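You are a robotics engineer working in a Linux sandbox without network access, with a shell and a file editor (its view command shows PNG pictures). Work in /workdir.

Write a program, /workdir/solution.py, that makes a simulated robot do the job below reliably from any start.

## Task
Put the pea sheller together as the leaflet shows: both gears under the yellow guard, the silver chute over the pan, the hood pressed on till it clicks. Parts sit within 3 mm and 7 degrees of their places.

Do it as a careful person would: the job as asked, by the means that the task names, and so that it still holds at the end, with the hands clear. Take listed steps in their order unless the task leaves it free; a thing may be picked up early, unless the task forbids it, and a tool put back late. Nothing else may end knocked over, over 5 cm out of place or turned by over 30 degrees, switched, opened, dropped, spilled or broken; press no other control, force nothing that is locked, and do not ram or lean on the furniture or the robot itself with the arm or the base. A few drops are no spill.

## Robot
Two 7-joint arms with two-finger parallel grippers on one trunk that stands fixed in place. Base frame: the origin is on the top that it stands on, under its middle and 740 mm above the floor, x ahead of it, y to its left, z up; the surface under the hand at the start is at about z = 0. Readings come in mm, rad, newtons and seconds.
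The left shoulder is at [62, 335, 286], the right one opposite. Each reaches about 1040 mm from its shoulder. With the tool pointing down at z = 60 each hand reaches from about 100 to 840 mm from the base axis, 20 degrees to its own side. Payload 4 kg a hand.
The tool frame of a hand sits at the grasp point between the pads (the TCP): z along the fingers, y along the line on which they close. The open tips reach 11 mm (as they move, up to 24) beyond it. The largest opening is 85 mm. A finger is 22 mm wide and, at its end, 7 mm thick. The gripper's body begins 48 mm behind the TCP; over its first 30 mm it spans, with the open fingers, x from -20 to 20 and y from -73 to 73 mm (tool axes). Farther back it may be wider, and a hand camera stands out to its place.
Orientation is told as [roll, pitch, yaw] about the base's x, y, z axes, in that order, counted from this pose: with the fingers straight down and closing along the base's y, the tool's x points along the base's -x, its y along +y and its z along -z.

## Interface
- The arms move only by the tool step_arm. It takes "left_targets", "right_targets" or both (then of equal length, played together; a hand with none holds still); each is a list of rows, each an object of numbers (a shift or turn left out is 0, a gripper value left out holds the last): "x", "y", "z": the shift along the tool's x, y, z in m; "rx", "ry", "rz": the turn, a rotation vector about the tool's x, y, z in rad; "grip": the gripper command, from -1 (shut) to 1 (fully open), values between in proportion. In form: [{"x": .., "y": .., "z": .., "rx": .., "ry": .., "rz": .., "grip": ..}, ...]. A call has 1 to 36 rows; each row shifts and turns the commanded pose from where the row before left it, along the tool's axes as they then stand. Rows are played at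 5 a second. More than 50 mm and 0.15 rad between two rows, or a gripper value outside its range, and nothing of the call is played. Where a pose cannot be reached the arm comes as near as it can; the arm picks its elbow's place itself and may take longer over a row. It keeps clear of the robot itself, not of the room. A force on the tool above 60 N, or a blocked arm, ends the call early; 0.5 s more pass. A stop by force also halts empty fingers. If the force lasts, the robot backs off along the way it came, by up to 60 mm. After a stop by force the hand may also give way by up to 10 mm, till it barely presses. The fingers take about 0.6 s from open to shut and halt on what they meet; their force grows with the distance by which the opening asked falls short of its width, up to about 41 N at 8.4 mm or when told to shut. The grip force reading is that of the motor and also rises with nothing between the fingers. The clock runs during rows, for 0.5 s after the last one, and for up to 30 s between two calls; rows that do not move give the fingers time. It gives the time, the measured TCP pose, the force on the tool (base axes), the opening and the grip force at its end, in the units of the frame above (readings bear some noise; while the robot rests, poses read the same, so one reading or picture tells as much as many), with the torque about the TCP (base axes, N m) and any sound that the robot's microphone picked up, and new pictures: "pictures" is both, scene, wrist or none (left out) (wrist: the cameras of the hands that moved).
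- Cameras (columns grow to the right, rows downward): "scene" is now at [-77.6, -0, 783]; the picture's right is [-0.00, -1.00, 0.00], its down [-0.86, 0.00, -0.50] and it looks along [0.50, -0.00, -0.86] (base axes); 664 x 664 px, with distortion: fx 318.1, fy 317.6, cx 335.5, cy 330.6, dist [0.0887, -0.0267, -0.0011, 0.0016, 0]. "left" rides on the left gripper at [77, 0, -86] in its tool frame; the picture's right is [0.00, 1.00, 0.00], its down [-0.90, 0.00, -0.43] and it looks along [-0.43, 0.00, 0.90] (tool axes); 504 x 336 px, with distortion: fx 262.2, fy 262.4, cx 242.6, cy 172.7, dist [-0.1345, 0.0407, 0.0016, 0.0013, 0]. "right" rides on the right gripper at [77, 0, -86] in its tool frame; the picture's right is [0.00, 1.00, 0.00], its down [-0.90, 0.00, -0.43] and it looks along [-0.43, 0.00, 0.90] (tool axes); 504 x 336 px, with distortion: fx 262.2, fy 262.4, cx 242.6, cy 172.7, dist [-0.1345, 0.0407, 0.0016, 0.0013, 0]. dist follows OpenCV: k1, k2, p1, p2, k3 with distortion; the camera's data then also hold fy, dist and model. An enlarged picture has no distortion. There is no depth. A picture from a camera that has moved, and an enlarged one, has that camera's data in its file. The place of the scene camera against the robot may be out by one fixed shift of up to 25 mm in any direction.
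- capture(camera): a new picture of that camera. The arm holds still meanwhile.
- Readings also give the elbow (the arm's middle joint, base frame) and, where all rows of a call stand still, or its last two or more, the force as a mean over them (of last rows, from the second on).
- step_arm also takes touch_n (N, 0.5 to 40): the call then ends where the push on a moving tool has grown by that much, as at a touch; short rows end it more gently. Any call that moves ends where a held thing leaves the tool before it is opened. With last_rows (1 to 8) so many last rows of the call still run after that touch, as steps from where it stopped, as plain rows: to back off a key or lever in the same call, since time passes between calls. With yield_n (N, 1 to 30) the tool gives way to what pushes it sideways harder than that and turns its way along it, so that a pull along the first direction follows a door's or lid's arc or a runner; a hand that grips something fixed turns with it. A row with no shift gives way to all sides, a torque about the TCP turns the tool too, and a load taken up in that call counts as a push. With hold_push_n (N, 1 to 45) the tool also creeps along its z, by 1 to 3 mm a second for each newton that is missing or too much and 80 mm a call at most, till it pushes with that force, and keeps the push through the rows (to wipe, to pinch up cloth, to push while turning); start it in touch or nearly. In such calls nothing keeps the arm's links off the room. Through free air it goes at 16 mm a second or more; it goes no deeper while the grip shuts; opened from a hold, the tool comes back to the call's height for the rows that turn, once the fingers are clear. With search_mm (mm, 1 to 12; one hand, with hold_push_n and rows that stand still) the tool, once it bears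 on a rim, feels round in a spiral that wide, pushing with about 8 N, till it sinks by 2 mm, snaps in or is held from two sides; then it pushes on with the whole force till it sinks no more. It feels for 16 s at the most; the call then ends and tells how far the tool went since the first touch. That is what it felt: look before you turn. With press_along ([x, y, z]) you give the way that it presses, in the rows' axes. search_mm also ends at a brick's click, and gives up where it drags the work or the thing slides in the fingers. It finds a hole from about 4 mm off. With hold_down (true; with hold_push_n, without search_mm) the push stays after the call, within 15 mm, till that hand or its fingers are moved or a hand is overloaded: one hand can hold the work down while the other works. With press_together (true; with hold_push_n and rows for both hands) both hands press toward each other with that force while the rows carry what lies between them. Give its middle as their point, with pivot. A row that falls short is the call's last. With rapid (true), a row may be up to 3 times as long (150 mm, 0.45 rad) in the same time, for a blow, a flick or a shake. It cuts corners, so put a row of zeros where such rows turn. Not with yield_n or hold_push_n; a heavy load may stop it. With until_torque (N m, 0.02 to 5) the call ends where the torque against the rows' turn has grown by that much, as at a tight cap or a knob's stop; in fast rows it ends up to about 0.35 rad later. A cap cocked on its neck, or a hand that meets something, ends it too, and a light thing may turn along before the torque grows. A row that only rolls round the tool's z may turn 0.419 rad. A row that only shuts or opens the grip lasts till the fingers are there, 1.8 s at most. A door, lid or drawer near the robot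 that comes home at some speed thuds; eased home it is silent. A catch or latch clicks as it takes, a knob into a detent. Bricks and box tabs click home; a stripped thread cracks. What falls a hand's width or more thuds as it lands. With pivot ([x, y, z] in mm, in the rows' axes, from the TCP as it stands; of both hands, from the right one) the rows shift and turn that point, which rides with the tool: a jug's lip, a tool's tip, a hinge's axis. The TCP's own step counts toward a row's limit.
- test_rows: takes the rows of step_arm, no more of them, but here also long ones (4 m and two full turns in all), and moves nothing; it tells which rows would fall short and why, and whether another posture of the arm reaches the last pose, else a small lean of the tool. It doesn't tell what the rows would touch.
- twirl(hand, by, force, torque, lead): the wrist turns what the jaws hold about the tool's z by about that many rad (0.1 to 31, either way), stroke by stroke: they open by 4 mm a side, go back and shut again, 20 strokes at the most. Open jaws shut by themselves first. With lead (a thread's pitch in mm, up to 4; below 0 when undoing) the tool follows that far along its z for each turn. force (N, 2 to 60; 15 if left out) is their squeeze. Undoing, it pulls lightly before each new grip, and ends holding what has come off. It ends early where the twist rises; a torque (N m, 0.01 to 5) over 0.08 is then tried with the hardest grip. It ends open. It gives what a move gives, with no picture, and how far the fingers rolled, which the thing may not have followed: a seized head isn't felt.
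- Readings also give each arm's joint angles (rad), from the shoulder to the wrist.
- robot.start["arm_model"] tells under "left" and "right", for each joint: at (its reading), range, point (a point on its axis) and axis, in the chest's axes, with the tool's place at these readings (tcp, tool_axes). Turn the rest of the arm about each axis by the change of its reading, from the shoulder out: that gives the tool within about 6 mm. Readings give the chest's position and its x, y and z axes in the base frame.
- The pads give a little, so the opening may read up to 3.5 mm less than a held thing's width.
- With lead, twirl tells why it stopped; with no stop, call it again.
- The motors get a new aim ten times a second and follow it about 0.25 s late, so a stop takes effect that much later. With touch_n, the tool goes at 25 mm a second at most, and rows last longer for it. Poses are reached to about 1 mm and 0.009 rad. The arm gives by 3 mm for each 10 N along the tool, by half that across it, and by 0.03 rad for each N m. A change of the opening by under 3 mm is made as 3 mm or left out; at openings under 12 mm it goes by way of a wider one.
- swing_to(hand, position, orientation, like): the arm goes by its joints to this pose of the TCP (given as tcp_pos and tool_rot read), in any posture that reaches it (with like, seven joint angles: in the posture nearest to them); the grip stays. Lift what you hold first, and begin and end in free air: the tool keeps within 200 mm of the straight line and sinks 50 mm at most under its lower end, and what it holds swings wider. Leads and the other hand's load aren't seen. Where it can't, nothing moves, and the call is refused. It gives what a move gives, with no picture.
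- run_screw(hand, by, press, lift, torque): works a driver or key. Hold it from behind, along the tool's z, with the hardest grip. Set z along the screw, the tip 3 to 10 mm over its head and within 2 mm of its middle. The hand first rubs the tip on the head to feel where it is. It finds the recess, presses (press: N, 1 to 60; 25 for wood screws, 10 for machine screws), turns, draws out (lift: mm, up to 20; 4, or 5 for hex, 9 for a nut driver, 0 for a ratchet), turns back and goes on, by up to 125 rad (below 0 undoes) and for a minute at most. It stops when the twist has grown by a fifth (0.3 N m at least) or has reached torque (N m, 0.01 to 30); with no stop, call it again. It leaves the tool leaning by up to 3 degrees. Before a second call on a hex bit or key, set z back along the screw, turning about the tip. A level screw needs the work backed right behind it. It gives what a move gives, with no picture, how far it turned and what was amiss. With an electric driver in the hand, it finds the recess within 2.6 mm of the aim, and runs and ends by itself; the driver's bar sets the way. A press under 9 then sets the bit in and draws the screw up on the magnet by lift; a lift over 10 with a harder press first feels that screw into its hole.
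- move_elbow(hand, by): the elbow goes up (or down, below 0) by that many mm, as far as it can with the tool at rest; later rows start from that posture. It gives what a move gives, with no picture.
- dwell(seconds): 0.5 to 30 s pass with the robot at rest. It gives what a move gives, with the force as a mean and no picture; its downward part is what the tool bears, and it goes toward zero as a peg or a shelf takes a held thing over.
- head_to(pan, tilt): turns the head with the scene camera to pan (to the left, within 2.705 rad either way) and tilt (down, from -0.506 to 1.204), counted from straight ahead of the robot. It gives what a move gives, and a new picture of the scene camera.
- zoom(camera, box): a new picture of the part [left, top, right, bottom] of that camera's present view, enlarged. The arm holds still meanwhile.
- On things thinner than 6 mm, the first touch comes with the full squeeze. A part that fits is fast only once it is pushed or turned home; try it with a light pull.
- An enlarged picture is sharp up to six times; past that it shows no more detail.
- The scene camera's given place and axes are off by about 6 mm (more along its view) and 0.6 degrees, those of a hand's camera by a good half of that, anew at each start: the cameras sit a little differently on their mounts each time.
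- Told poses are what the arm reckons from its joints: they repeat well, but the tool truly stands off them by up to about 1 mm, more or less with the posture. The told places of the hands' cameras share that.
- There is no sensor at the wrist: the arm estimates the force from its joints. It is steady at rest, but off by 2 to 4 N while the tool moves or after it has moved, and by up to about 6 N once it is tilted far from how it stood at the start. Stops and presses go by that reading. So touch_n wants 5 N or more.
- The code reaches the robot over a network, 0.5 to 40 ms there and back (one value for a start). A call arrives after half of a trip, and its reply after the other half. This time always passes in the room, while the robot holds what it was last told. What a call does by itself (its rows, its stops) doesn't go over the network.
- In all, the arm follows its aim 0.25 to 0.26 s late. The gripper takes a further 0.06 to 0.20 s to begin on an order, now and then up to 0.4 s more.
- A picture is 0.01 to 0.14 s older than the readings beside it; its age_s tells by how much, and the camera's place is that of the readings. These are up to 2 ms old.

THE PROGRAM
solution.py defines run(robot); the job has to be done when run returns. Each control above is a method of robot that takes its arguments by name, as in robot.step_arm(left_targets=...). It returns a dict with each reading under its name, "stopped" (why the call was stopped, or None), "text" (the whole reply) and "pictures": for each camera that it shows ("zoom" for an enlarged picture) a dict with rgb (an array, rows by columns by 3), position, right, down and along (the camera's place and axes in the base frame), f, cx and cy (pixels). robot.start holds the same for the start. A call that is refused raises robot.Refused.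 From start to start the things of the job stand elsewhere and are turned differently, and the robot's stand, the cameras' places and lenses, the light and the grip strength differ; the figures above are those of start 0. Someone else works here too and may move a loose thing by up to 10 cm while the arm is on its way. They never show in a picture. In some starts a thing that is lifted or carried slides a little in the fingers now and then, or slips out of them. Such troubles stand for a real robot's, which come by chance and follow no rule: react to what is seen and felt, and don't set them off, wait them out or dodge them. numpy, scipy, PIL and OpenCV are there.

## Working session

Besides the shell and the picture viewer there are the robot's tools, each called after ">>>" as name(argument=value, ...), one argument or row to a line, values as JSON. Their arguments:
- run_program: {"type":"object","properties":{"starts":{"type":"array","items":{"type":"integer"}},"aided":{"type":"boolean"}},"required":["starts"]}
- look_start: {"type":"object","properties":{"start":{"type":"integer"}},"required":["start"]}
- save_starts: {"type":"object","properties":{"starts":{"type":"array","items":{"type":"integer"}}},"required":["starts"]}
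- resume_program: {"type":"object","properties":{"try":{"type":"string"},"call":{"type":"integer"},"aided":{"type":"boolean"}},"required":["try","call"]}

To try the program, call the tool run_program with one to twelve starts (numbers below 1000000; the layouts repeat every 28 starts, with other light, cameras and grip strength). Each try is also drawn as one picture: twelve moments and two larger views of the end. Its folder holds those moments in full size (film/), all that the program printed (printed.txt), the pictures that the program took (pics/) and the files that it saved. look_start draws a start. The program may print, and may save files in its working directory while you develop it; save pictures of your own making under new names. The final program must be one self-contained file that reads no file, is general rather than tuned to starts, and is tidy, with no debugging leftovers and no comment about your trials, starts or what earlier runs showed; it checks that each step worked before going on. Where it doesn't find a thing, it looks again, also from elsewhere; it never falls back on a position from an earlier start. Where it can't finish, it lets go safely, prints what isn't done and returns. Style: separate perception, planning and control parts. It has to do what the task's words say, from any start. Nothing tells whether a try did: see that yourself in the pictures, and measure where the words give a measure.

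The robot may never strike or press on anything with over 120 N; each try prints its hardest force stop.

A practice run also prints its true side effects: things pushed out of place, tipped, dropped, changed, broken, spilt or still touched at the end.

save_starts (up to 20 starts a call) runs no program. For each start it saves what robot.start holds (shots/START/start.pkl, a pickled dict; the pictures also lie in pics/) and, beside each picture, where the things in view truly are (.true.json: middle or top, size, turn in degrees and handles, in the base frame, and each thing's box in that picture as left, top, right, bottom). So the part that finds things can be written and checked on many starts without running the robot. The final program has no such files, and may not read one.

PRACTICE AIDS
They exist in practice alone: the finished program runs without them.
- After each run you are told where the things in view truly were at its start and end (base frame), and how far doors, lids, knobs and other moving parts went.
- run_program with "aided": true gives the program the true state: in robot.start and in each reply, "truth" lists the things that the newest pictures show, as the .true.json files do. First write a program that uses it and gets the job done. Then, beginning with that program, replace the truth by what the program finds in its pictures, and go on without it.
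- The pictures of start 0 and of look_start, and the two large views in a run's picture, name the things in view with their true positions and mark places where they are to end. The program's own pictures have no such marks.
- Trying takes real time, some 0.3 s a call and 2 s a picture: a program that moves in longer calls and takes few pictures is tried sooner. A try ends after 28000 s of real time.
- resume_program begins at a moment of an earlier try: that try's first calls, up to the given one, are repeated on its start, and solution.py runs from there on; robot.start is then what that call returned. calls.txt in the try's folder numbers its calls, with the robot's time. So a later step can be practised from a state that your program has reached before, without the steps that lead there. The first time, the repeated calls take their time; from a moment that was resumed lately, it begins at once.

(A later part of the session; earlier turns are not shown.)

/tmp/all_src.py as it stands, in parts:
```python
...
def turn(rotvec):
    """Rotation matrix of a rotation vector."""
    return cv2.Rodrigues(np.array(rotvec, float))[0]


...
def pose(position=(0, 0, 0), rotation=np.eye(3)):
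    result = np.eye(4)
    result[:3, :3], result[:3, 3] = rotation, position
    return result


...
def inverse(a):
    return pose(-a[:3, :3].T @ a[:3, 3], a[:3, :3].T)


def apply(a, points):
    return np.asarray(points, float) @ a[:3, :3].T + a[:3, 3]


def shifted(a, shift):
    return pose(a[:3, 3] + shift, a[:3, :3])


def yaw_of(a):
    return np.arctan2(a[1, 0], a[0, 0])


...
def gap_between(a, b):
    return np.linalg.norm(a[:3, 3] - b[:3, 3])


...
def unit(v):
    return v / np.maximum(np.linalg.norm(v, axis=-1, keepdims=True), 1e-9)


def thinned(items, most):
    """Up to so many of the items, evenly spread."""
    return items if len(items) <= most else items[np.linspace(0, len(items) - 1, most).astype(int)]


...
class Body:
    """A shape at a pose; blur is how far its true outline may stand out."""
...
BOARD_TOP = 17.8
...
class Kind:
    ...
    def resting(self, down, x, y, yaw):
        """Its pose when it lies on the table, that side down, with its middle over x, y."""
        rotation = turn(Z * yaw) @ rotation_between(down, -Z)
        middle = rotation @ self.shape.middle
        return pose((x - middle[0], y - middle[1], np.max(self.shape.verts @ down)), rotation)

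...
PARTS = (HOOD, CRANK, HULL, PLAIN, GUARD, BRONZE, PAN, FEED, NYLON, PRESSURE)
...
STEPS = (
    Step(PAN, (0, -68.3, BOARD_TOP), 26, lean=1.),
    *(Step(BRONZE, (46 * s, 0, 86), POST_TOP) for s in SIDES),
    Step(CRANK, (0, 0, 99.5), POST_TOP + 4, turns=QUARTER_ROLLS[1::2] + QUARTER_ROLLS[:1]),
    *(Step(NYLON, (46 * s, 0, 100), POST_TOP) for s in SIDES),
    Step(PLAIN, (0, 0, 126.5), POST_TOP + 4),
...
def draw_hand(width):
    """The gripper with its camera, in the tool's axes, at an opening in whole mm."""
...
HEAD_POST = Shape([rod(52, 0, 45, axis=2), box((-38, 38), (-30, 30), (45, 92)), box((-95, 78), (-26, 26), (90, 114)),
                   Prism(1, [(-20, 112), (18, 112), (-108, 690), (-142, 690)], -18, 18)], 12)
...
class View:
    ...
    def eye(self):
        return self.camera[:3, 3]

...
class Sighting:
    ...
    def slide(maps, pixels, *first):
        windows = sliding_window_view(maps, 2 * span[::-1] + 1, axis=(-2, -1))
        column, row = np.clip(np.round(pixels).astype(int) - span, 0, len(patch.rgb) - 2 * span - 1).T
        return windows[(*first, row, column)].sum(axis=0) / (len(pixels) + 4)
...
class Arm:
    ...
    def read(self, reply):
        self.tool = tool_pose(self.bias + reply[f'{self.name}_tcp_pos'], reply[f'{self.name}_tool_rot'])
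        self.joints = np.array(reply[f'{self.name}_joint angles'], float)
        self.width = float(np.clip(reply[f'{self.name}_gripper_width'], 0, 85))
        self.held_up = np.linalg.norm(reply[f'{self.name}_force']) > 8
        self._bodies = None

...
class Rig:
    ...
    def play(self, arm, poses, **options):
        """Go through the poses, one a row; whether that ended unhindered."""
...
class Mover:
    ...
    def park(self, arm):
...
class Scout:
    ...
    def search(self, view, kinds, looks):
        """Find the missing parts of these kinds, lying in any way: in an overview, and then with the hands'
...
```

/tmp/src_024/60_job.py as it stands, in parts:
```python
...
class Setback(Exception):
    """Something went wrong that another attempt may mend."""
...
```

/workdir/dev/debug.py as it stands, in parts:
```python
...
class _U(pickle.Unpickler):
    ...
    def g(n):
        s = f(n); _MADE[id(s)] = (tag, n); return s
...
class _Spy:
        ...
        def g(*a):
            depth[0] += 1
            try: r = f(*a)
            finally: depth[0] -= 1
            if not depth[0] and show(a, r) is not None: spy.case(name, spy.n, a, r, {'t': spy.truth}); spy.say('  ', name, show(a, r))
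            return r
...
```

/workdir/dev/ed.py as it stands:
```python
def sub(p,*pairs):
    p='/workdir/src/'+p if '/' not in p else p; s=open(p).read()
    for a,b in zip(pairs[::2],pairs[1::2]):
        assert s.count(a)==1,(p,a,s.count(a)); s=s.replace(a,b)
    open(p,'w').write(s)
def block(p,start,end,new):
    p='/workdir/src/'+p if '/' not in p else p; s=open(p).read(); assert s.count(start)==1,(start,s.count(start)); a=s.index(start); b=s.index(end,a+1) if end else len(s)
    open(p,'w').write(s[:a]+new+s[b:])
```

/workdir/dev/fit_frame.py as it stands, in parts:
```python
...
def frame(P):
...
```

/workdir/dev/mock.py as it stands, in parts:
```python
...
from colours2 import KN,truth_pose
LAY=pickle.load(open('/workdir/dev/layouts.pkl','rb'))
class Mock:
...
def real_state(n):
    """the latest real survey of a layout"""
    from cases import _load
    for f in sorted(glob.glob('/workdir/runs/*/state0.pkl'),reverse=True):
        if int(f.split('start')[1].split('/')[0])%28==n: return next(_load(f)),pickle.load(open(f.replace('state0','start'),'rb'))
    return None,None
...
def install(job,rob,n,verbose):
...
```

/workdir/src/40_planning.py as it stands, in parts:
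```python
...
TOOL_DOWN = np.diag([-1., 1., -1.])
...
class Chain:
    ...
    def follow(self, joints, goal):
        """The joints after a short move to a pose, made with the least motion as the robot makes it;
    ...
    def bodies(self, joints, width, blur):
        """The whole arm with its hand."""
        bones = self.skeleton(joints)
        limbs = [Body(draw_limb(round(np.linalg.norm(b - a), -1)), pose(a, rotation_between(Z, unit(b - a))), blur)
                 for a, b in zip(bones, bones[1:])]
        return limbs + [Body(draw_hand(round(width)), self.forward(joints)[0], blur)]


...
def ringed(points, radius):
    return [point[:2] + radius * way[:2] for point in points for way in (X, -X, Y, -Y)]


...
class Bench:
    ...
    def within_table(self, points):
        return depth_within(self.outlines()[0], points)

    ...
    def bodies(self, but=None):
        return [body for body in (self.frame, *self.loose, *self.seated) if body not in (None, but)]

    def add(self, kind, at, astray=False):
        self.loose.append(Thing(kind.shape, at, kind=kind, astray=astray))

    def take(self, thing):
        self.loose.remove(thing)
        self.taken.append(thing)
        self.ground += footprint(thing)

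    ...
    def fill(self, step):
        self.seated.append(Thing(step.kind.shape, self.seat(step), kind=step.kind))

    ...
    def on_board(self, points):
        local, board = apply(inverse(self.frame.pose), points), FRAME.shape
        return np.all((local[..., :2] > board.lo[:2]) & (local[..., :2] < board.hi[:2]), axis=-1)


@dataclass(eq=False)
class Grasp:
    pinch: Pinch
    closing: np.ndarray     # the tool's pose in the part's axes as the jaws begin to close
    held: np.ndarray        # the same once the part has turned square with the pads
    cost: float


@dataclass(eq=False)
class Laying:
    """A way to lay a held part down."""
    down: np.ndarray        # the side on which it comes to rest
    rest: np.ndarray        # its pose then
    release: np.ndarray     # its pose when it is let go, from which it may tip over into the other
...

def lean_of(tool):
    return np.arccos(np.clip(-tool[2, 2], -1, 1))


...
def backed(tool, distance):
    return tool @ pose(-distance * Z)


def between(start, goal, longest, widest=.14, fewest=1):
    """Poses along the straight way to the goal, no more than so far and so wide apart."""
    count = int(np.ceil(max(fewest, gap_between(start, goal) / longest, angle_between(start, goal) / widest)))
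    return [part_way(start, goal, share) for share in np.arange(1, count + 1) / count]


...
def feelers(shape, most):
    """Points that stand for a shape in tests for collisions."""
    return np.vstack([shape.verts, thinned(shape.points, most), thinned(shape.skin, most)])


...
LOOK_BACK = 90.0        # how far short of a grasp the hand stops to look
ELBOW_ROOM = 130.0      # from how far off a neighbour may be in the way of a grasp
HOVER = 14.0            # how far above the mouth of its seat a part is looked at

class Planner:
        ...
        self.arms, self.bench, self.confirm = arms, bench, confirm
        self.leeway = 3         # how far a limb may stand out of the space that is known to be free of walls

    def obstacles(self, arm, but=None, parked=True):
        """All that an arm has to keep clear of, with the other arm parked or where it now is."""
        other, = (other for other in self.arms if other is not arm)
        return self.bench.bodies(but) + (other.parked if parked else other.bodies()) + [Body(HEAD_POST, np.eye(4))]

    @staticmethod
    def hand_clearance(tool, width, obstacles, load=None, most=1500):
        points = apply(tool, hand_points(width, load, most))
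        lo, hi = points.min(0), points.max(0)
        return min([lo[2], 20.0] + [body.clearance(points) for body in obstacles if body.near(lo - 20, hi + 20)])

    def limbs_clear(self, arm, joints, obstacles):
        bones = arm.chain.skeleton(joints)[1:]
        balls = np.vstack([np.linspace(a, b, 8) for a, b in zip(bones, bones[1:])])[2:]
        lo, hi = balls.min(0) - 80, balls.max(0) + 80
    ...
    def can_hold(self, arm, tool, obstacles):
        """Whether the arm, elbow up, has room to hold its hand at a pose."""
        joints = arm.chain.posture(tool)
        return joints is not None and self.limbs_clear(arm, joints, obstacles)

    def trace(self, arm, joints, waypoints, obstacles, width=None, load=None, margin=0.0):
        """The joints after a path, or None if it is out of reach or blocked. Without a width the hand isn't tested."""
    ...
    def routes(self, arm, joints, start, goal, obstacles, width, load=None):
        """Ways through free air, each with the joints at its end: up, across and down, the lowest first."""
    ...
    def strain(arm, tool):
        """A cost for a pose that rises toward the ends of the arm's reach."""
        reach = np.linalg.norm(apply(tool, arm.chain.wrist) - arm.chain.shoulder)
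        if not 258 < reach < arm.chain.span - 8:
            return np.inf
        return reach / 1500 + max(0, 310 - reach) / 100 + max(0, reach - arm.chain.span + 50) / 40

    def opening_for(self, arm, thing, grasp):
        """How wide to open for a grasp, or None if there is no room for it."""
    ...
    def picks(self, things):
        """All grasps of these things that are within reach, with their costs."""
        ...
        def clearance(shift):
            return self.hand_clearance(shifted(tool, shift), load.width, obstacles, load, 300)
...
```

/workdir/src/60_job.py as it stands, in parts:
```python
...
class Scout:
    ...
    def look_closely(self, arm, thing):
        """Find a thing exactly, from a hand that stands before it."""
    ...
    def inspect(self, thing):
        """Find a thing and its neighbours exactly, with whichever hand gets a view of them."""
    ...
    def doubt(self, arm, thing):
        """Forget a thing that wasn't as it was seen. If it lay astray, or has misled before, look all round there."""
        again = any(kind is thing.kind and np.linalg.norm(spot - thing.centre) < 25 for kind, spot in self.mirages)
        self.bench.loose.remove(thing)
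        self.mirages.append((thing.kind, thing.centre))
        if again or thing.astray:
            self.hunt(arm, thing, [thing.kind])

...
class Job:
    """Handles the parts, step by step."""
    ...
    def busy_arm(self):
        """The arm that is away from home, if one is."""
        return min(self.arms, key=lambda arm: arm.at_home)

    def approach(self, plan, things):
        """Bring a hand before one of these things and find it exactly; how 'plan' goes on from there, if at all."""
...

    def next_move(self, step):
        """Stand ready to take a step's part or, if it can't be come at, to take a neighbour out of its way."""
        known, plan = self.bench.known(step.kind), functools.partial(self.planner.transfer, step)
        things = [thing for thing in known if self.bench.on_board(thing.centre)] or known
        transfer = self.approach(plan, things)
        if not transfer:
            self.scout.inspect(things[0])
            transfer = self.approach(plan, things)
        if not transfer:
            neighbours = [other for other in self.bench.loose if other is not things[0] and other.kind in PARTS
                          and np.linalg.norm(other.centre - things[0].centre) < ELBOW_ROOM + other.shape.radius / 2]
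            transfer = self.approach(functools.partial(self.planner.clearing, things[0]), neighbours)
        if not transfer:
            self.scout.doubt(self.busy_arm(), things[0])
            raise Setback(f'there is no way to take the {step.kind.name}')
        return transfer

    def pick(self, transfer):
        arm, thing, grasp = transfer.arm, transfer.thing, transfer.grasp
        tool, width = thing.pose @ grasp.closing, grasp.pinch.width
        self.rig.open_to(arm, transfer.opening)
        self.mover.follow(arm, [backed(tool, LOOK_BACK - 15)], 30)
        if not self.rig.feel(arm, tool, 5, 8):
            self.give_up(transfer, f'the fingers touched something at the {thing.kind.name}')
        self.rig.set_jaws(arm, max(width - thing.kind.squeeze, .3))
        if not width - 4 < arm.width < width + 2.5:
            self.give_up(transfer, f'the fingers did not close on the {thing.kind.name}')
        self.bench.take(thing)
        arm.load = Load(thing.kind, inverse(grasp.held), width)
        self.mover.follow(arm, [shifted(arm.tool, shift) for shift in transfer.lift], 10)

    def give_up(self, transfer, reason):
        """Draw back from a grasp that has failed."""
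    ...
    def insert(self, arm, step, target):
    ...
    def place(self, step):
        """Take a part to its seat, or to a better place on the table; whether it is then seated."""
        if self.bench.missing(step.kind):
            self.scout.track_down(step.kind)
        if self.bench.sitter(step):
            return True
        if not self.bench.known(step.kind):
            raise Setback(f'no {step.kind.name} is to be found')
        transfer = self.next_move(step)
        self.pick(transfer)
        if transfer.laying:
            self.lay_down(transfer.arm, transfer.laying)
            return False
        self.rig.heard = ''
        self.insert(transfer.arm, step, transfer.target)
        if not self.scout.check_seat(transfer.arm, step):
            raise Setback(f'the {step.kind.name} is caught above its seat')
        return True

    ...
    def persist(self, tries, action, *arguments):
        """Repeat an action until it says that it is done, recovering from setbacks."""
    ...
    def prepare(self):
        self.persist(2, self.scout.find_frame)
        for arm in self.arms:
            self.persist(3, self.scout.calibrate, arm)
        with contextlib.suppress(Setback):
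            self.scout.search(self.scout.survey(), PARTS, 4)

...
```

View /workdir/view/a.png

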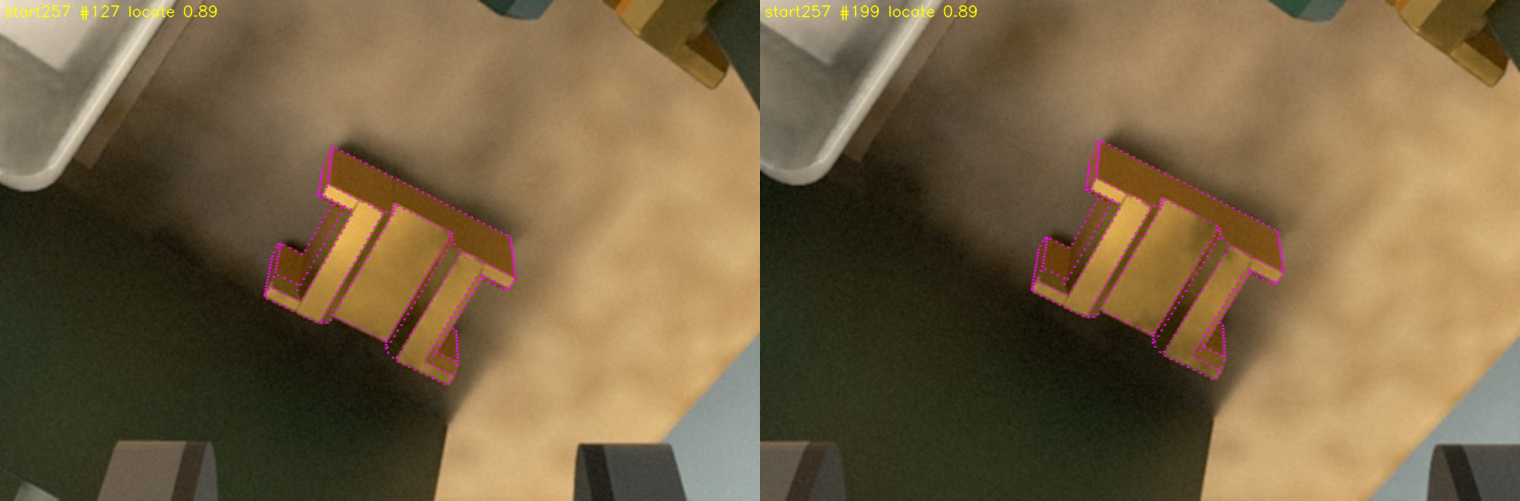

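```bash
cd /workdir; cp -r src /tmp/src_031; python - <<'E'
import sys; sys.path.insert(0,'/workdir/dev'); from ed import *
sub('40_planning.py', """def lean_of(tool):
""", """@dataclass(eq=False)
class Drag:
    \"\"\"How to draw a thing that no grasp fits into the open, with the shut fingertips on its top.\"\"\"
    arm: object
    thing: Thing
    path: list              # from where the hand is to where it looks at the thing
    tool: np.ndarray        # the hand's pose just above the thing
    stroke: np.ndarray
    opening = 0.0


def lean_of(tool):
""")
sub('40_planning.py', """    @staticmethod
    def lookouts(""", """    def freedom(self, thing, shift):
        \"\"\"How many of a sample of its grasps would have room if a thing were shifted so.\"\"\"
        lying, thing.pose = thing.pose, shifted(thing.pose, shift)
        count = sum(bool(self.opening_for(*pick[1:])) for pick in thinned(np.array(list(self.picks([thing]))), 150))
        thing.pose = lying
        return count

    def strokes(self, thing):
        \"\"\"The shifts by which a thing can slide over the table or the board to a freer place, the best first.\"\"\"
        bench, centre = self.bench, thing.centre
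        points = apply(thing.pose, feelers(thing.shape, 150)) + 1.5 * Z
        others = bench.bodies(thing) + [Body(HEAD_POST, np.eye(4))] + [arm.foot for arm in self.arms]

        def passable(shift):
            footing = ringed([centre + shift], 8)
            return (all(body.clearance(points + shift) > min(2, body.clearance(points) - .5) for body in others)
                    and bench.within_table(np.array(footing)).min() > min(0, bench.within_table(centre[None])[0] - 9)
                    and (not bench.on_board(centre) or bench.on_board(np.c_[footing, np.zeros(4)]).all()))
        ways = [bench.frame.pose[:3, :3] @ turn(Z * k * np.pi / 8) @ X for k in range(16)]
        slides = [list(itertools.takewhile(passable, np.outer(np.arange(5, 105, 5), way))) for way in ways]
        gains = [(self.freedom(thing, slide[-1]), slide[-1]) for slide in slides if len(slide) > 1]
        least = self.freedom(thing, 0) if points[:, 2].min() < BOARD_TOP + 6 else np.inf
        return [shift for count, shift in sorted(gains, key=lambda gain: -gain[0]) if count > least]

    def fingerings(self, thing, stroke):
        \"\"\"Poses that hold the shut fingertips over a thing, a little behind its middle; the most upright first.\"\"\"
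        skin, spot = apply(thing.pose, thing.shape.skin), thing.centre - 4 * unit(stroke)
        spot[2] = np.max(skin[np.linalg.norm((skin - spot)[:, :2], axis=1) < 12, 2], initial=0) + FINGER_GAP
        tips = draw_hand(0).verts[draw_hand(0).verts[:, 2] > 0]
        for lean, bearing, roll in itertools.product((.05, .3, .55, .75, .92), range(12), range(4)):
            axes = self.bench.frame.pose[:3, :3] @ turn(Z * bearing * np.pi / 6) @ turn(X * lean) @ TOOL_DOWN
            axes = axes @ turn(Z * roll * np.pi / 2)
            heights = tips @ axes[2]
            yield pose(spot - axes @ tips[heights < heights.min() + 1.5].mean(0), axes)

    def dragging(self, things):
        \"\"\"A way to drag the first of these things, or None.\"\"\"
        thing = things[0]
        for stroke in self.strokes(thing)[:4]:
            options = itertools.product(self.fingerings(thing, stroke), self.arms)
            for tool, arm in sorted(options, key=lambda o: gap_between(o[1].tool, backed(o[0], LOOK_BACK)) > 30):
                others, low = self.obstacles(arm, thing), shifted(tool, -Z * (FINGER_GAP + 2))
                course = [backed(tool, LOOK_BACK), tool, low, shifted(low, stroke), shifted(tool, stroke),
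                          backed(shifted(tool, stroke), LOOK_BACK)]
                passed = (at for a, b in zip(course[1:], course[2:]) for at in between(a, b, 20))
                if (self.strain(arm, low) == np.inf or self.hand_clearance(tool, 0, [thing]) < 2
                        or any(self.hand_clearance(at, 0, others + [arm.foot]) < 2 for at in passed)
                        or not self.can_hold(arm, low, others)):
                    continue
                for path, joints in self.routes(arm, arm.joints, arm.tool, course[0], others + [thing], 0):
                    if (self.trace(arm, joints, course, others, 0, margin=1) is not None
                            and self.confirm(arm, path + course[1:])):
                        return Drag(arm, thing, path, tool, stroke)
        return None

    @staticmethod
    def lookouts(""")
sub('40_planning.py', """HOVER = 14.0 """, """FINGER_GAP = 7.0        # how far above a thing the fingertips stop before they feel for it
HOVER = 14.0 """)
block('60_job.py', "    def next_move(self, step):", "    def pick(self, transfer):", '''    def next_move(self, step):
        """Stand ready to take a step's part or, if it can't be come at, to take a neighbour out of its way or to
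        drag it into the open."""
        known, plan = self.bench.known(step.kind), functools.partial(self.planner.transfer, step)
        things = [thing for thing in known if self.bench.on_board(thing.centre)] or known
        thing, move = things[0], self.approach(plan, things)
        if move:
            return move
        self.scout.inspect(thing)
        neighbours = [other for other in self.bench.loose if other is not thing and other.kind in PARTS
                      and np.linalg.norm(other.centre - thing.centre) < ELBOW_ROOM + other.shape.radius / 2]
        remedies = [(functools.partial(self.planner.clearing, thing), neighbours), (self.planner.dragging, [thing])]
        for plan, things in [(plan, things), *(remedies[::-1] if thing.astray else remedies)]:
            move = self.approach(plan, things)
            if move:
                return move
        self.scout.doubt(self.busy_arm(), thing)
        raise Setback(f'there is no way to take the {step.kind.name}')

    def drag(self, move):
        """Bear on a thing with the fingertips, and draw it along."""
        arm = move.arm
        self.mover.follow(arm, [move.tool], 15)
        if not self.rig.feel(arm, shifted(move.tool, -Z * (FINGER_GAP + 8)), 2, 7):
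            self.rig.play(arm, [shifted(arm.tool, -2.5 * Z)])
            self.rig.feel(arm, shifted(arm.aim, move.stroke), 5, 18)
            move.thing.pose = shifted(move.thing.pose, (arm.tool - move.tool)[:3, 3] * (1, 1, 0))
        raised = shifted(arm.tool, Z * (move.tool - arm.tool)[2, 3])
        self.mover.follow(arm, [raised, backed(raised, LOOK_BACK)], 15)
        self.scout.look_closely(arm, move.thing)

''')
sub('60_job.py', """        transfer = self.next_move(step)
        self.pick(transfer)
""", """        transfer = self.next_move(step)
        if isinstance(transfer, Drag):
            self.drag(transfer)
            return False
        self.pick(transfer)
""")
E
cat dev/ed.py; grep -n "def pick" -B3 -A3 src/60_job.py
cat > dev/t43.py <<'E'
"""blocks dropped inside the frame: can the mock job get them out?"""
from mock import *
for seed in eval(sys.argv[1]):
    rng=np.random.default_rng(seed); out=[]; lib.print=lambda *a:out.append(' '.join(map(str,a)))
    n=[0,7,1,20,5,13,9,21][seed%8]; rob=Mock(n,real_state(n)[1]); j=Job(rob); install(j,rob,n,False); j.prepare(); b=j.bench
    i=[1,2,4,5,7,8,2][seed%7]; step=STEPS[i]
    for s in STEPS[:i]: b.take(b.known(s.kind)[0]); b.fill(s)
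    t=b.known(step.kind)[0]; b.take(t); F=b.frame.pose; inpan=seed%5==4
    for _ in range(2000):
        k=rng.integers(len(t.kind.downs)); c=(rng.uniform(-30,30),rng.uniform(-105,-30) if inpan else rng.uniform(-12,45))
        at=F@shifted(t.kind.resting(t.kind.downs[k],*c,rng.random()*6.3),Z*(19.6 if inpan else 17.5)); pts=apply(at,feelers(t.shape,600))
        if all(o.clearance(pts)>0.1 for o in b.bodies()): break
    b.add(t.kind,at,True); b.missing=lambda k:0
    feel=j.rig.feel; drag=j.drag
    def d2(m):
        j.log.append(f"DRAG {m.arm.name[0]}{np.degrees(lean_of(m.tool)):.0f} {(F[:3,:3].T@m.stroke)[:2].round()}"); first=[1]
        def f2(arm,goal,*a):
            if first: first.pop(); feel(arm,shifted(m.tool,-7*Z),*a); return False
            return feel(arm,goal,*a)
        j.rig.feel=f2; drag(m); j.rig.feel=feel
    j.drag=d2; j.scout.hunt=lambda *a:None; lib.locate=lambda v,s,g,*a:Sighting(g[0],1,1)
    for x in b.known(step.kind)[:-1]: x.kind=Kind('x',x.shape,downs=(-Z,))
    t1=time.process_time()
    try: j.persist(6,j.attempt,step); ok='ok  '
    except Stuck as e: ok='FAIL'
    print(seed,ok,'L',n,step.kind.name[:6],i,f'd{k}',np.round(c),'pan'*inpan,' | '.join(j.log),f'{time.process_time()-t1:.0f}s',out[0][9:60] if out else '',flush=True)
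E
cd dev; export OMP_NUM_THREADS=1 OPENBLAS_NUM_THREADS=1; (timeout 500 python t43.py "range(0,24,2)" > /tmp/a.txt 2>&1 & timeout 500 python t43.py "range(1,24,2)" > /tmp/b.txt 2>&1; wait); cat /tmp/a.txt /tmp/b.txt | cut -c1-220
```

```text
def sub(p,*pairs):
    p='/workdir/src/'+p if '/' not in p else p; s=open(p).read()
    for a,b in zip(pairs[::2],pairs[1::2]):
        assert s.count(a)==1,(p,a,s.count(a)); s=s.replace(a,b)
    open(p,'w').write(s)
def block(p,start,end,new):
    p='/workdir/src/'+p if '/' not in p else p; s=open(p).read(); assert s.count(start)==1,(start,s.count(start)); a=s.index(start); b=s.index(end,a+1) if end else len(s)
    open(p,'w').write(s[:a]+new+s[b:])
410-        self.mover.follow(arm, [raised, backed(raised, LOOK_BACK)], 15)
411-        self.scout.look_closely(arm, move.thing)
412-
413:    def pick(self, transfer):
414-        arm, thing, grasp = transfer.arm, transfer.thing, transfer.grasp
415-        tool, width = thing.pose @ grasp.closing, grasp.pinch.width
416-        self.rig.open_to(arm, transfer.opening)
0 ok   L 0 bronze 1 d2 [19. 40.]  bronz:r55*42/48p2 | bronz:l0 9s 
2 ok   L 1 nylon  4 d2 [-12.  34.]  DRAG l32 [28. 28.] | nylon:l22*22/0p2 | nylon:l33*42/15p1 | nylon:r0 59s 
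4 FAIL L 5 pressu 7 d3 [  6. -77.] pan  26s there is no way to take the pressure block.
   MOCK: out of reach left [ 0.13  1.45 -0.34  0.82 -0.02  2.01  2.75] [430.45 170.    36.87]
   MOCK: out of reach left [ 0.13  1.45 -0.34  0.82 -0.02  2.01  2.75] [430.45 170.    36.87]
   MOCK: out of reach left [ 0.13  1.45 -0.34  0.82 -0.02  2.01  2.75] [430.45 170.    54.37]
   MOCK: out of reach left [ 0.13  1.45 -0.34  0.82 -0.02  2.01  2.75] [430.45 170.    71.87]
6 ok   L 9 bronze 2 d1 [-9.  9.]  DRAG l3 [ 0. 55.] | bronz:l22*67/45 | bronz:l0 78s 
8 FAIL L 0 bronze 2 d1 [22. 10.]   28s there is no way to take the bronze bearing.
10 ok   L 1 nylon  5 d2 [-18.  35.]  DRAG l32 [ 0. 30.] | nylon:l33*42/15p1 | nylon:r0 34s 
12 FAIL L 5 pressu 8 d1 [-9.  1.]  gear :l0*0/0 91s there is no way to take the pressure block.
14 FAIL L 9 bronze 1 d0 [ -8. -52.] pan gear :r0*0/0 32s there is no way to take the bronze bearing.
16 FAIL L 0 nylon  4 d2 [-6.  4.]   32s there is no way to take the nylon bearing.
18 FAIL L 1 pressu 7 d3 [13.  4.]   32s there is no way to take the pressure block.
20 FAIL L 5 bronze 2 d1 [-5. -8.]  gear :l0*0/0 50s there is no way to take the bronze bearing.
22 ok   L 9 bronze 2 d1 [-2. 44.]  bronz:r44*46/44p2 | bronz:l0 6s 
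1 FAIL L 7 bronze 2 d1 [27. -4.]   23s there is no way to take the bronze bearing.
3 ok   L 20 nylon  5 d2 [-16.  34.]  DRAG r43 [32. 32.] | nylon:r11*11/0p2 | nylon:r0*0/0p1 | nylon:l11*64/15p1 | nylon:r0 209s 
5 FAIL L 13 pressu 8 d2 [18. 17.]   39s there is no way to take the pressure block.
7 FAIL L 21 bronze 1 d3 [24. 32.]  plain:l0*0/0 | nylon:l0*0/0 70s there is no way to take the bronze bearing.
9 FAIL L 7 nylon  4 d2 [ -1. -46.] pan  11s there is no way to take the nylon bearing.
11 FAIL L 20 pressu 7 d0 [-0. 22.]   63s there is no way to take the pressure block.
13 ok   L 13 bronze 2 d3 [21. 34.]  DRAG r53 [ 0. 30.] | bronz:r33*39/18p1 | bronz:l22*33/35p1 | bronz:r0 40s 
15 ok   L 21 bronze 2 d3 [19.  8.]  DRAG r53 [-23.  55.] | bronz:r44*39/7 | bronz:l44*29/17 | bronz:l0 30s 
```

```bash
cd /workdir/dev; python - <<'E'
s=open('t43.py').read()
s=s.replace("for seed in eval(sys.argv[1]):\n    rng=np.random.default_rng(seed); out=[];","out=[]\ndef setup(seed):\n    rng=np.random.default_rng(seed); out.clear();")
s=s.replace("    t1=time.process_time()\n","    return j,step,n,i,k,c,inpan\nif __name__=='__main__':\n  for seed in eval(sys.argv[1]):\n    j,step,n,i,k,c,inpan=setup(seed); t1=time.process_time()\n")
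open('t43.py','w').write(s)
E
cat > t44.py <<'E'
from t43 import *
import collections
for seed in eval(sys.argv[1]):
    j,step,n,i,k,c,inpan=setup(seed); P=j.planner; b=j.bench; t=b.known(step.kind)[0]; F=b.frame.pose
    for a in j.arms: j.mover.park(a)
    fr=P.freedom; got=[]
    P.freedom=lambda t,s:(got.append(((F[:3,:3].T@(s*np.ones(3)))[:2].round().tolist(),fr(t,s))),got[-1][1])[1]
    S=P.strokes(t); print(seed,step.kind.name,k,c,'yaw',round(np.degrees(yaw_of(inverse(F)@t.pose))),got)
    for stroke in S[:2]:
        C=collections.Counter(); best=[]
        for tool in P.fingerings(t,stroke):
            others=b.bodies(t); low=shifted(tool,-Z*9)
            cl=[P.hand_clearance(x,0,others) for x in (tool,low,shifted(low,stroke/2),shifted(low,stroke),backed(tool,45))]
            L=inverse(F)@tool
            best.append((round(min(cl),1),round(np.degrees(lean_of(tool))),L[:3,2].round(1).tolist(),L[:3,0].round(1).tolist(),np.round(cl,0).tolist(),[P.can_hold(a,low,P.obstacles(a,t)) for a in j.arms]))
        for x in sorted(best,reverse=True)[:2]: print('      ',x)
E
python t44.py "[8,12,16,18,20,1,5,7,11,4,14]" 2>&1 | sed 's/np.float64//g; s/np.True_/T/g' | cut -c1-330
```

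```text
8 bronze bearing 1 (22.19379070177296, 10.291833972734057) yaw 158 [([4.0, 9.0], 0), ([0.0, 55.0], 17), ([-23.0, 55.0], 25), ([-53.0, 53.0], 19), ([-46.0, 19.0], 0), ([-45.0, 0.0], 0), ([-46.0, -19.0], 0), ([-18.0, -18.0], 0), ([-8.0, -18.0], 0), ([-0.0, -15.0], 0), ([4.0, -9.0], 0), ([0.0, 0.0], 0)]
       ((0.3), 53, [0.4, -0.7, -0.6], [0.9, 0.5, -0.0], [0.0, 0.0, 12.0, 20.0, 15.0], [np.False_, True])
       ((0.3), 53, [0.4, -0.7, -0.6], [-0.9, -0.5, 0.0], [0.0, 0.0, 12.0, 20.0, 15.0], [np.False_, True])
       ((-1.0), 53, [0.4, -0.7, -0.6], [0.9, 0.5, -0.0], [-1.0, -1.0, 8.0, 7.0, 16.0], [np.False_, True])
       ((-1.0), 53, [0.4, -0.7, -0.6], [-0.9, -0.5, 0.0], [-1.0, -1.0, 8.0, 7.0, 16.0], [np.False_, True])
12 pressure block 1 (-9.00664556424255, 1.1408510556246387) yaw -118 [([30.0, -0.0], 0), ([32.0, 13.0], 0), ([32.0, 32.0], 0), ([25.0, 60.0], 6), ([0.0, 60.0], 10), ([-15.0, 37.0], 1), ([-14.0, 14.0], 0), ([-14.0, 6.0], 0), ([-15.0, 0.0], 0), ([-14.0, -6.0], 0), ([-7.0, -7.0], 0), ([7.0, -7.0], 0), ([14.0, -6.0], 0), ([0.0, 0.0]
       ((-5.0), 53, [-0.0, -0.8, -0.6], [-0.0, 0.6, -0.8], [-5.0, -3.0, 5.0, 14.0, 7.0], [np.False_, True])
       ((-5.0), 53, [-0.0, -0.8, -0.6], [-0.0, -0.6, 0.8], [-5.0, -3.0, 5.0, 14.0, 7.0], [np.False_, True])
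       ((-4.7), 53, [-0.0, -0.8, -0.6], [-0.0, 0.6, -0.8], [-5.0, -2.0, 9.0, 13.0, 7.0], [np.False_, True])
       ((-4.7), 53, [-0.0, -0.8, -0.6], [-0.0, -0.6, 0.8], [-5.0, -2.0, 9.0, 13.0, 7.0], [np.False_, True])
16 nylon bearing 2 (-6.305361163459811, 3.845727120759383) yaw 28 [([25.0, 0.0], 0), ([28.0, 11.0], 0), ([28.0, 28.0], 0), ([25.0, 60.0], 12), ([0.0, 60.0], 23), ([-15.0, 37.0], 4), ([-14.0, 14.0], 0), ([-14.0, 6.0], 0), ([-15.0, 0.0], 0), ([-9.0, -4.0], 0), ([9.0, -4.0], 0), ([0.0, 0.0], 0)]
       ((-2.3), 53, [-0.0, -0.8, -0.6], [-0.0, 0.6, -0.8], [-2.0, -2.0, 7.0, 16.0, 11.0], [np.False_, True])
       ((-2.3), 53, [-0.0, -0.8, -0.6], [-0.0, -0.6, 0.8], [-2.0, -2.0, 7.0, 17.0, 11.0], [np.False_, True])
       ((-3.6), 53, [-0.0, -0.8, -0.6], [-0.0, 0.6, -0.8], [-2.0, -4.0, 8.0, 12.0, 11.0], [np.False_, True])
       ((-3.6), 53, [-0.0, -0.8, -0.6], [-0.0, -0.6, 0.8], [-2.0, -4.0, 8.0, 12.0, 11.0], [np.False_, True])
18 pressure block 3 (13.044880757292965, 4.006929698052193) yaw 51 [([10.0, -0.0], 0), ([9.0, 4.0], 0), ([7.0, 7.0], 0), ([10.0, 23.0], 0), ([0.0, 60.0], 25), ([-25.0, 60.0], 13), ([-35.0, 35.0], 0), ([-32.0, 13.0], 0), ([-35.0, 0.0], 0), ([-9.0, -4.0], 0), ([9.0, -4.0], 0), ([0.0, 0.0], 0)]
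       ((-3.1), 53, [-0.0, -0.8, -0.6], [-0.0, 0.6, -0.8], [-3.0, -3.0, 3.0, 14.0, 11.0], [np.False_, True])
       ((-3.1), 53, [-0.0, -0.8, -0.6], [-0.0, -0.6, 0.8], [-3.0, -3.0, 3.0, 14.0, 11.0], [np.False_, True])
       ((-3.1), 53, [-0.0, -0.8, -0.6], [-0.0, 0.6, -0.8], [-3.0, -2.0, 9.0, 17.0, 11.0], [np.False_, True])
       ((-3.1), 53, [-0.0, -0.8, -0.6], [-0.0, -0.6, 0.8], [-3.0, -2.0, 9.0, 17.0, 11.0], [np.False_, True])
20 bronze bearing 1 (-5.449895473547706, -7.9165458093340995) yaw 36 [([30.0, -0.0], 0), ([32.0, 13.0], 0), ([32.0, 32.0], 0), ([29.0, 69.0], 28), ([0.0, 70.0], 8), ([-29.0, 69.0], 16), ([-21.0, 21.0], 0), ([-18.0, 8.0], 0), ([-20.0, 0.0], 0), ([0.0, 0.0], 0)]
       ((2.0), 53, [-0.0, -0.8, -0.6], [1.0, -0.0, 0.0], [3.0, 2.0, 13.0, 7.0, 13.0], [np.False_, True])
       ((2.0), 53, [-0.0, -0.8, -0.6], [-1.0, 0.0, 0.0], [3.0, 2.0, 13.0, 7.0, 13.0], [np.False_, True])
       ((1.8), 53, [-0.0, -0.8, -0.6], [1.0, -0.0, 0.0], [6.0, 2.0, 2.0, 4.0, 16.0], [np.False_, True])
       ((1.8), 53, [-0.0, -0.8, -0.6], [-1.0, 0.0, 0.0], [6.0, 2.0, 2.0, 4.0, 16.0], [np.False_, True])
1 bronze bearing 1 (27.02782177955612, -3.7829020749808766) yaw -18 [([0.0, 65.0], 21), ([-29.0, 69.0], 32), ([-67.0, 67.0], 28), ([-51.0, 21.0], 0), ([-50.0, 0.0], 0), ([-9.0, -4.0], 0), ([0.0, 0.0], 0)]
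       ((-3.6), 3, [0.0, -0.0, -1.0], [0.0, 1.0, 0.0], [-2.0, -4.0, -3.0, 5.0, -4.0], [True, True])
       ((-3.6), 3, [0.0, -0.0, -1.0], [-0.0, -1.0, -0.0], [-2.0, -4.0, -3.0, 5.0, -4.0], [True, True])
       ((-3.7), 3, [0.0, -0.0, -1.0], [0.0, 1.0, 0.0], [-2.0, -4.0, -3.0, 3.0, -2.0], [True, True])
       ((-3.7), 3, [0.0, -0.0, -1.0], [-0.0, -1.0, -0.0], [-2.0, -4.0, -3.0, 3.0, -2.0], [True, True])
5 pressure block 2 (18.476447384189626, 17.373556979402093) yaw 103 [([4.0, 9.0], 0), ([0.0, 45.0], 15), ([-19.0, 46.0], 9), ([-46.0, 46.0], 9), ([-37.0, 15.0], 0), ([-40.0, 0.0], 0), ([-37.0, -15.0], 0), ([-21.0, -21.0], 0), ([-10.0, -23.0], 0), ([-0.0, -20.0], 0), ([4.0, -9.0], 0), ([0.0, 0.0], 0)]
       ((1.6), 53, [-0.0, -0.8, -0.6], [1.0, -0.0, -0.0], [2.0, 2.0, 4.0, 8.0, 11.0], [np.False_, True])
       ((1.6), 53, [-0.0, -0.8, -0.6], [-1.0, 0.0, 0.0], [2.0, 2.0, 4.0, 8.0, 11.0], [np.False_, True])
       ((0.1), 53, [-0.0, -0.8, -0.6], [1.0, -0.0, -0.0], [0.0, 0.0, 10.0, 6.0, 9.0], [np.False_, True])
       ((0.1), 53, [-0.0, -0.8, -0.6], [-1.0, 0.0, 0.0], [0.0, 0.0, 10.0, 6.0, 9.0], [np.False_, True])
7 bronze bearing 3 (23.832828058174528, 32.21408434397603) yaw 81 [([0.0, 30.0], 20), ([-13.0, 32.0], 27), ([-32.0, 32.0], 25), ([-79.0, 33.0], 14), ([-45.0, 0.0], 0), ([-46.0, -19.0], 0), ([-39.0, -39.0], 0), ([-15.0, -37.0], 0), ([-0.0, -40.0], 0), ([0.0, 0.0], 0)]
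       ((1.0), 53, [-0.0, -0.8, -0.6], [-0.0, 0.6, -0.8], [1.0, 1.0, 8.0, 12.0, 14.0], [np.False_, False])
       ((1.0), 53, [-0.0, -0.8, -0.6], [-0.0, -0.6, 0.8], [1.0, 1.0, 8.0, 12.0, 14.0], [np.False_, False])
       ((-0.1), 53, [-0.0, -0.8, -0.6], [-0.0, 0.6, -0.8], [-0.0, -0.0, 12.0, 12.0, 14.0], [np.False_, False])
       ((-0.1), 53, [-0.0, -0.8, -0.6], [-0.0, -0.6, 0.8], [-0.0, -0.0, 12.0, 12.0, 14.0], [np.False_, False])
11 pressure block 0 (-0.04332825359310277, 22.285406384531377) yaw 10 [([25.0, 0.0], 0), ([23.0, 10.0], 0), ([25.0, 25.0], 9), ([17.0, 42.0], 23), ([0.0, 40.0], 37), ([-17.0, 42.0], 29), ([-28.0, 28.0], 5), ([-23.0, 10.0], 0), ([-25.0, 0.0], 0), ([-23.0, -10.0], 0), ([-25.0, -25.0], 0), ([-10.0, -23.0], 0), ([-0.0, -25.0], 0), (
       ((12.6), 53, [-0.0, -0.8, -0.6], [1.0, -0.0, -0.0], [13.0, 15.0, 18.0, 18.0, 20.0], [True, True])
       ((12.6), 53, [-0.0, -0.8, -0.6], [-1.0, 0.0, 0.0], [13.0, 15.0, 18.0, 18.0, 20.0], [True, True])
       ((12.9), 53, [-0.0, -0.8, -0.6], [1.0, -0.0, -0.0], [13.0, 15.0, 13.0, 13.0, 20.0], [True, True])
       ((12.9), 53, [-0.0, -0.8, -0.6], [-1.0, 0.0, 0.0], [13.0, 15.0, 13.0, 13.0, 20.0], [True, True])
4 pressure block 3 (6.4413499197017785, -76.76350617170456) yaw -87 [([0.0, 35.0], 0), ([-13.0, 32.0], 0), ([-14.0, 14.0], 0), ([-14.0, 6.0], 0), ([-15.0, 0.0], 0), ([-14.0, -6.0], 0), ([-14.0, -14.0], 0), ([-6.0, -14.0], 0), ([-0.0, -15.0], 0), ([0.0, 0.0], 0)]
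14 bronze bearing 0 (-8.343199989944605, -52.294552081345884) yaw -50 [([15.0, 0.0], 0), ([14.0, 6.0], 0), ([7.0, 7.0], 0), ([-0.0, -40.0], 0), ([15.0, -37.0], 0), ([14.0, -14.0], 0), ([14.0, -6.0], 0), ([0.0, 0.0], 0)]
```

```bash
cd /workdir; python - <<'E'
import re,glob
for f in sorted(glob.glob('runs/0[123]*/log.txt')):
    L=open(f).read().splitlines()
    for i,l in enumerate(L):
        if 'slipped out' in l:
            kind=re.search(r'the (.*) slipped',l)[1]
            prov=[x for x in L[max(0,i-4):i] if 'PROVOKED' in x]
            nxt=next((x for x in L[i+1:] if ('haul '+kind[:6] in x and float(x.split(' shown')[0].split()[-1])>.55) or ('discover missing' in x and kind+' [' in x) or '====' in x),'')
            m=re.search(r'haul .*? at \[(.*?)\]',nxt) or re.search(kind+r' \[(.*?)\]',nxt)
            if kind.split()[0] in('bronze','nylon','pressure'):
                print(f[5:17],kind[:6],'P' if prov else 'real','haul' if 'haul' in nxt else 'tab',m and m[1])
E
```

```text
010_start13/ bronze real tab None
010_start13/ nylon  real tab None
014_start22/ bronze real tab None
015_start60/ bronze real tab  330. -134.    9.
015_start68/ bronze real tab  667. -344.    7.
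015_start68/ pressu real tab 535. 146.  10.
015_start71/ bronze real tab 391. -41.  25.
015_start71/ bronze real tab 314. -37.   7.
015_start73/ bronze real tab 466. 117.   7.
015_start78/ bronze real tab 324. 100.   9.
016_start28/ bronze real tab  269. -363.    7.
016_start30/ bronze real tab 194. -75.   7.
016_start31/ bronze real tab 406.   7.  27.
016_start53/ bronze real tab 331.  76.   9.
017_start34/ bronze P tab 513.  97.   7.
017_start34/ bronze P tab 499. -20.  32.
017_start39/ nylon  P tab  486. -109.   27.
017_start43/ pressu P tab  209. -322.   10.
017_start43/ pressu real tab  210. -323.   10.
017_start43/ pressu P tab  421. -224.   10.
017_start43/ pressu P tab 382. 112.  14.
017_start43/ pressu P tab  906. -796.   10.
017_start45/ bronze real tab 462. 124.   7.
017_start45/ pressu P tab 687. 160.  10.
017_start45/ pressu P tab 687. 160.  10.
017_start45/ pressu P tab 803. 169.  10.
017_start47/ bronze real tab None
017_start54/ nylon  P tab 517.  85.  14.
017_start54/ nylon  P tab 134.   4.  14.
017_start54/ pressu P tab 294. -28.  10.
017_start54/ pressu P tab  571. -345.   10.
017_start57/ nylon  P tab 463.  33.  32.
017_start57/ nylon  P tab 482. 179.   9.
017_start57/ pressu P tab  879. -788.   10.
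017_start57/ pressu P tab  875. -806.   10.
017_start61/ bronze P tab 527.  30.  25.
017_start61/ bronze P tab 525.  29.  25.
018_start14/ bronze real tab None
018_start22/ nylon  real tab 202.   7.  14.
018_start22/ nylon  real tab 276.  53.   9.
018_start73/ bronze real tab  351. -337.    7.
020_start112 nylon  P haul -135.   58.   15.
020_start115 bronze real tab 279.   6.   7.
020_start116 nylon  real haul -139.    8.   10.
020_start117 bronze real tab 311.   9.   7.
020_start117 pressu P tab 287. 212.   9.
020_start117 pressu P haul -157.   62.   10.
020_start118 bronze real tab  408. -278.    7.
020_start119 bronze P haul -66. 132.  15.
020_start119 bronze P haul -38.  83.  26.
020_start121 bronze P tab 465. 192.   7.
020_start121 bronze P tab 457.  65.   7.
020_start121 bronze real tab 286. -84.   7.
020_start99/ bronze P haul -75.   1.  83.
020_start99/ bronze real tab 319. -35.   7.
021_start118 bronze real tab  491. -197.    7.
021_start118 nylon  real tab  121. -154.    9.
021_start123 nylon  P haul -156.    2.    9.
021_start129 nylon  P tab  657. -157.    9.
021_start130 bronze P haul -106.   68.   25.
023_start131 nylon  P tab  84. -32.   9.
023_start131 nylon  P haul  73. 170.  14.
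023_start132 pressu P haul   1.  46. 148.
023_start132 pressu P tab 275. 181.  10.
023_start134 nylon  P haul -47.  -0. 113.
023_start134 nylon  P tab 706. 151.   9.
023_start134 nylon  real tab 790.  66.   9.
023_start134 nylon  real tab 864. 163.   9.
023_start135 pressu P haul  44.  -0. 148.
023_start137 pressu P tab  446. -271.   10.
023_start137 pressu P haul  73. 147.  11.
023_start138 nylon  real tab 229. 224.  14.
029_start228 nylon  real tab  298. -142.   14.
029_start229 pressu real haul -134.   31.    8.
029_start230 bronze real tab  475. -201.    7.
031_start257 bronze real haul 21. 22. 24.
031_start258 nylon  real tab 441. 242.   9.
031_start259 nylon  real haul 138. 110.  12.
```

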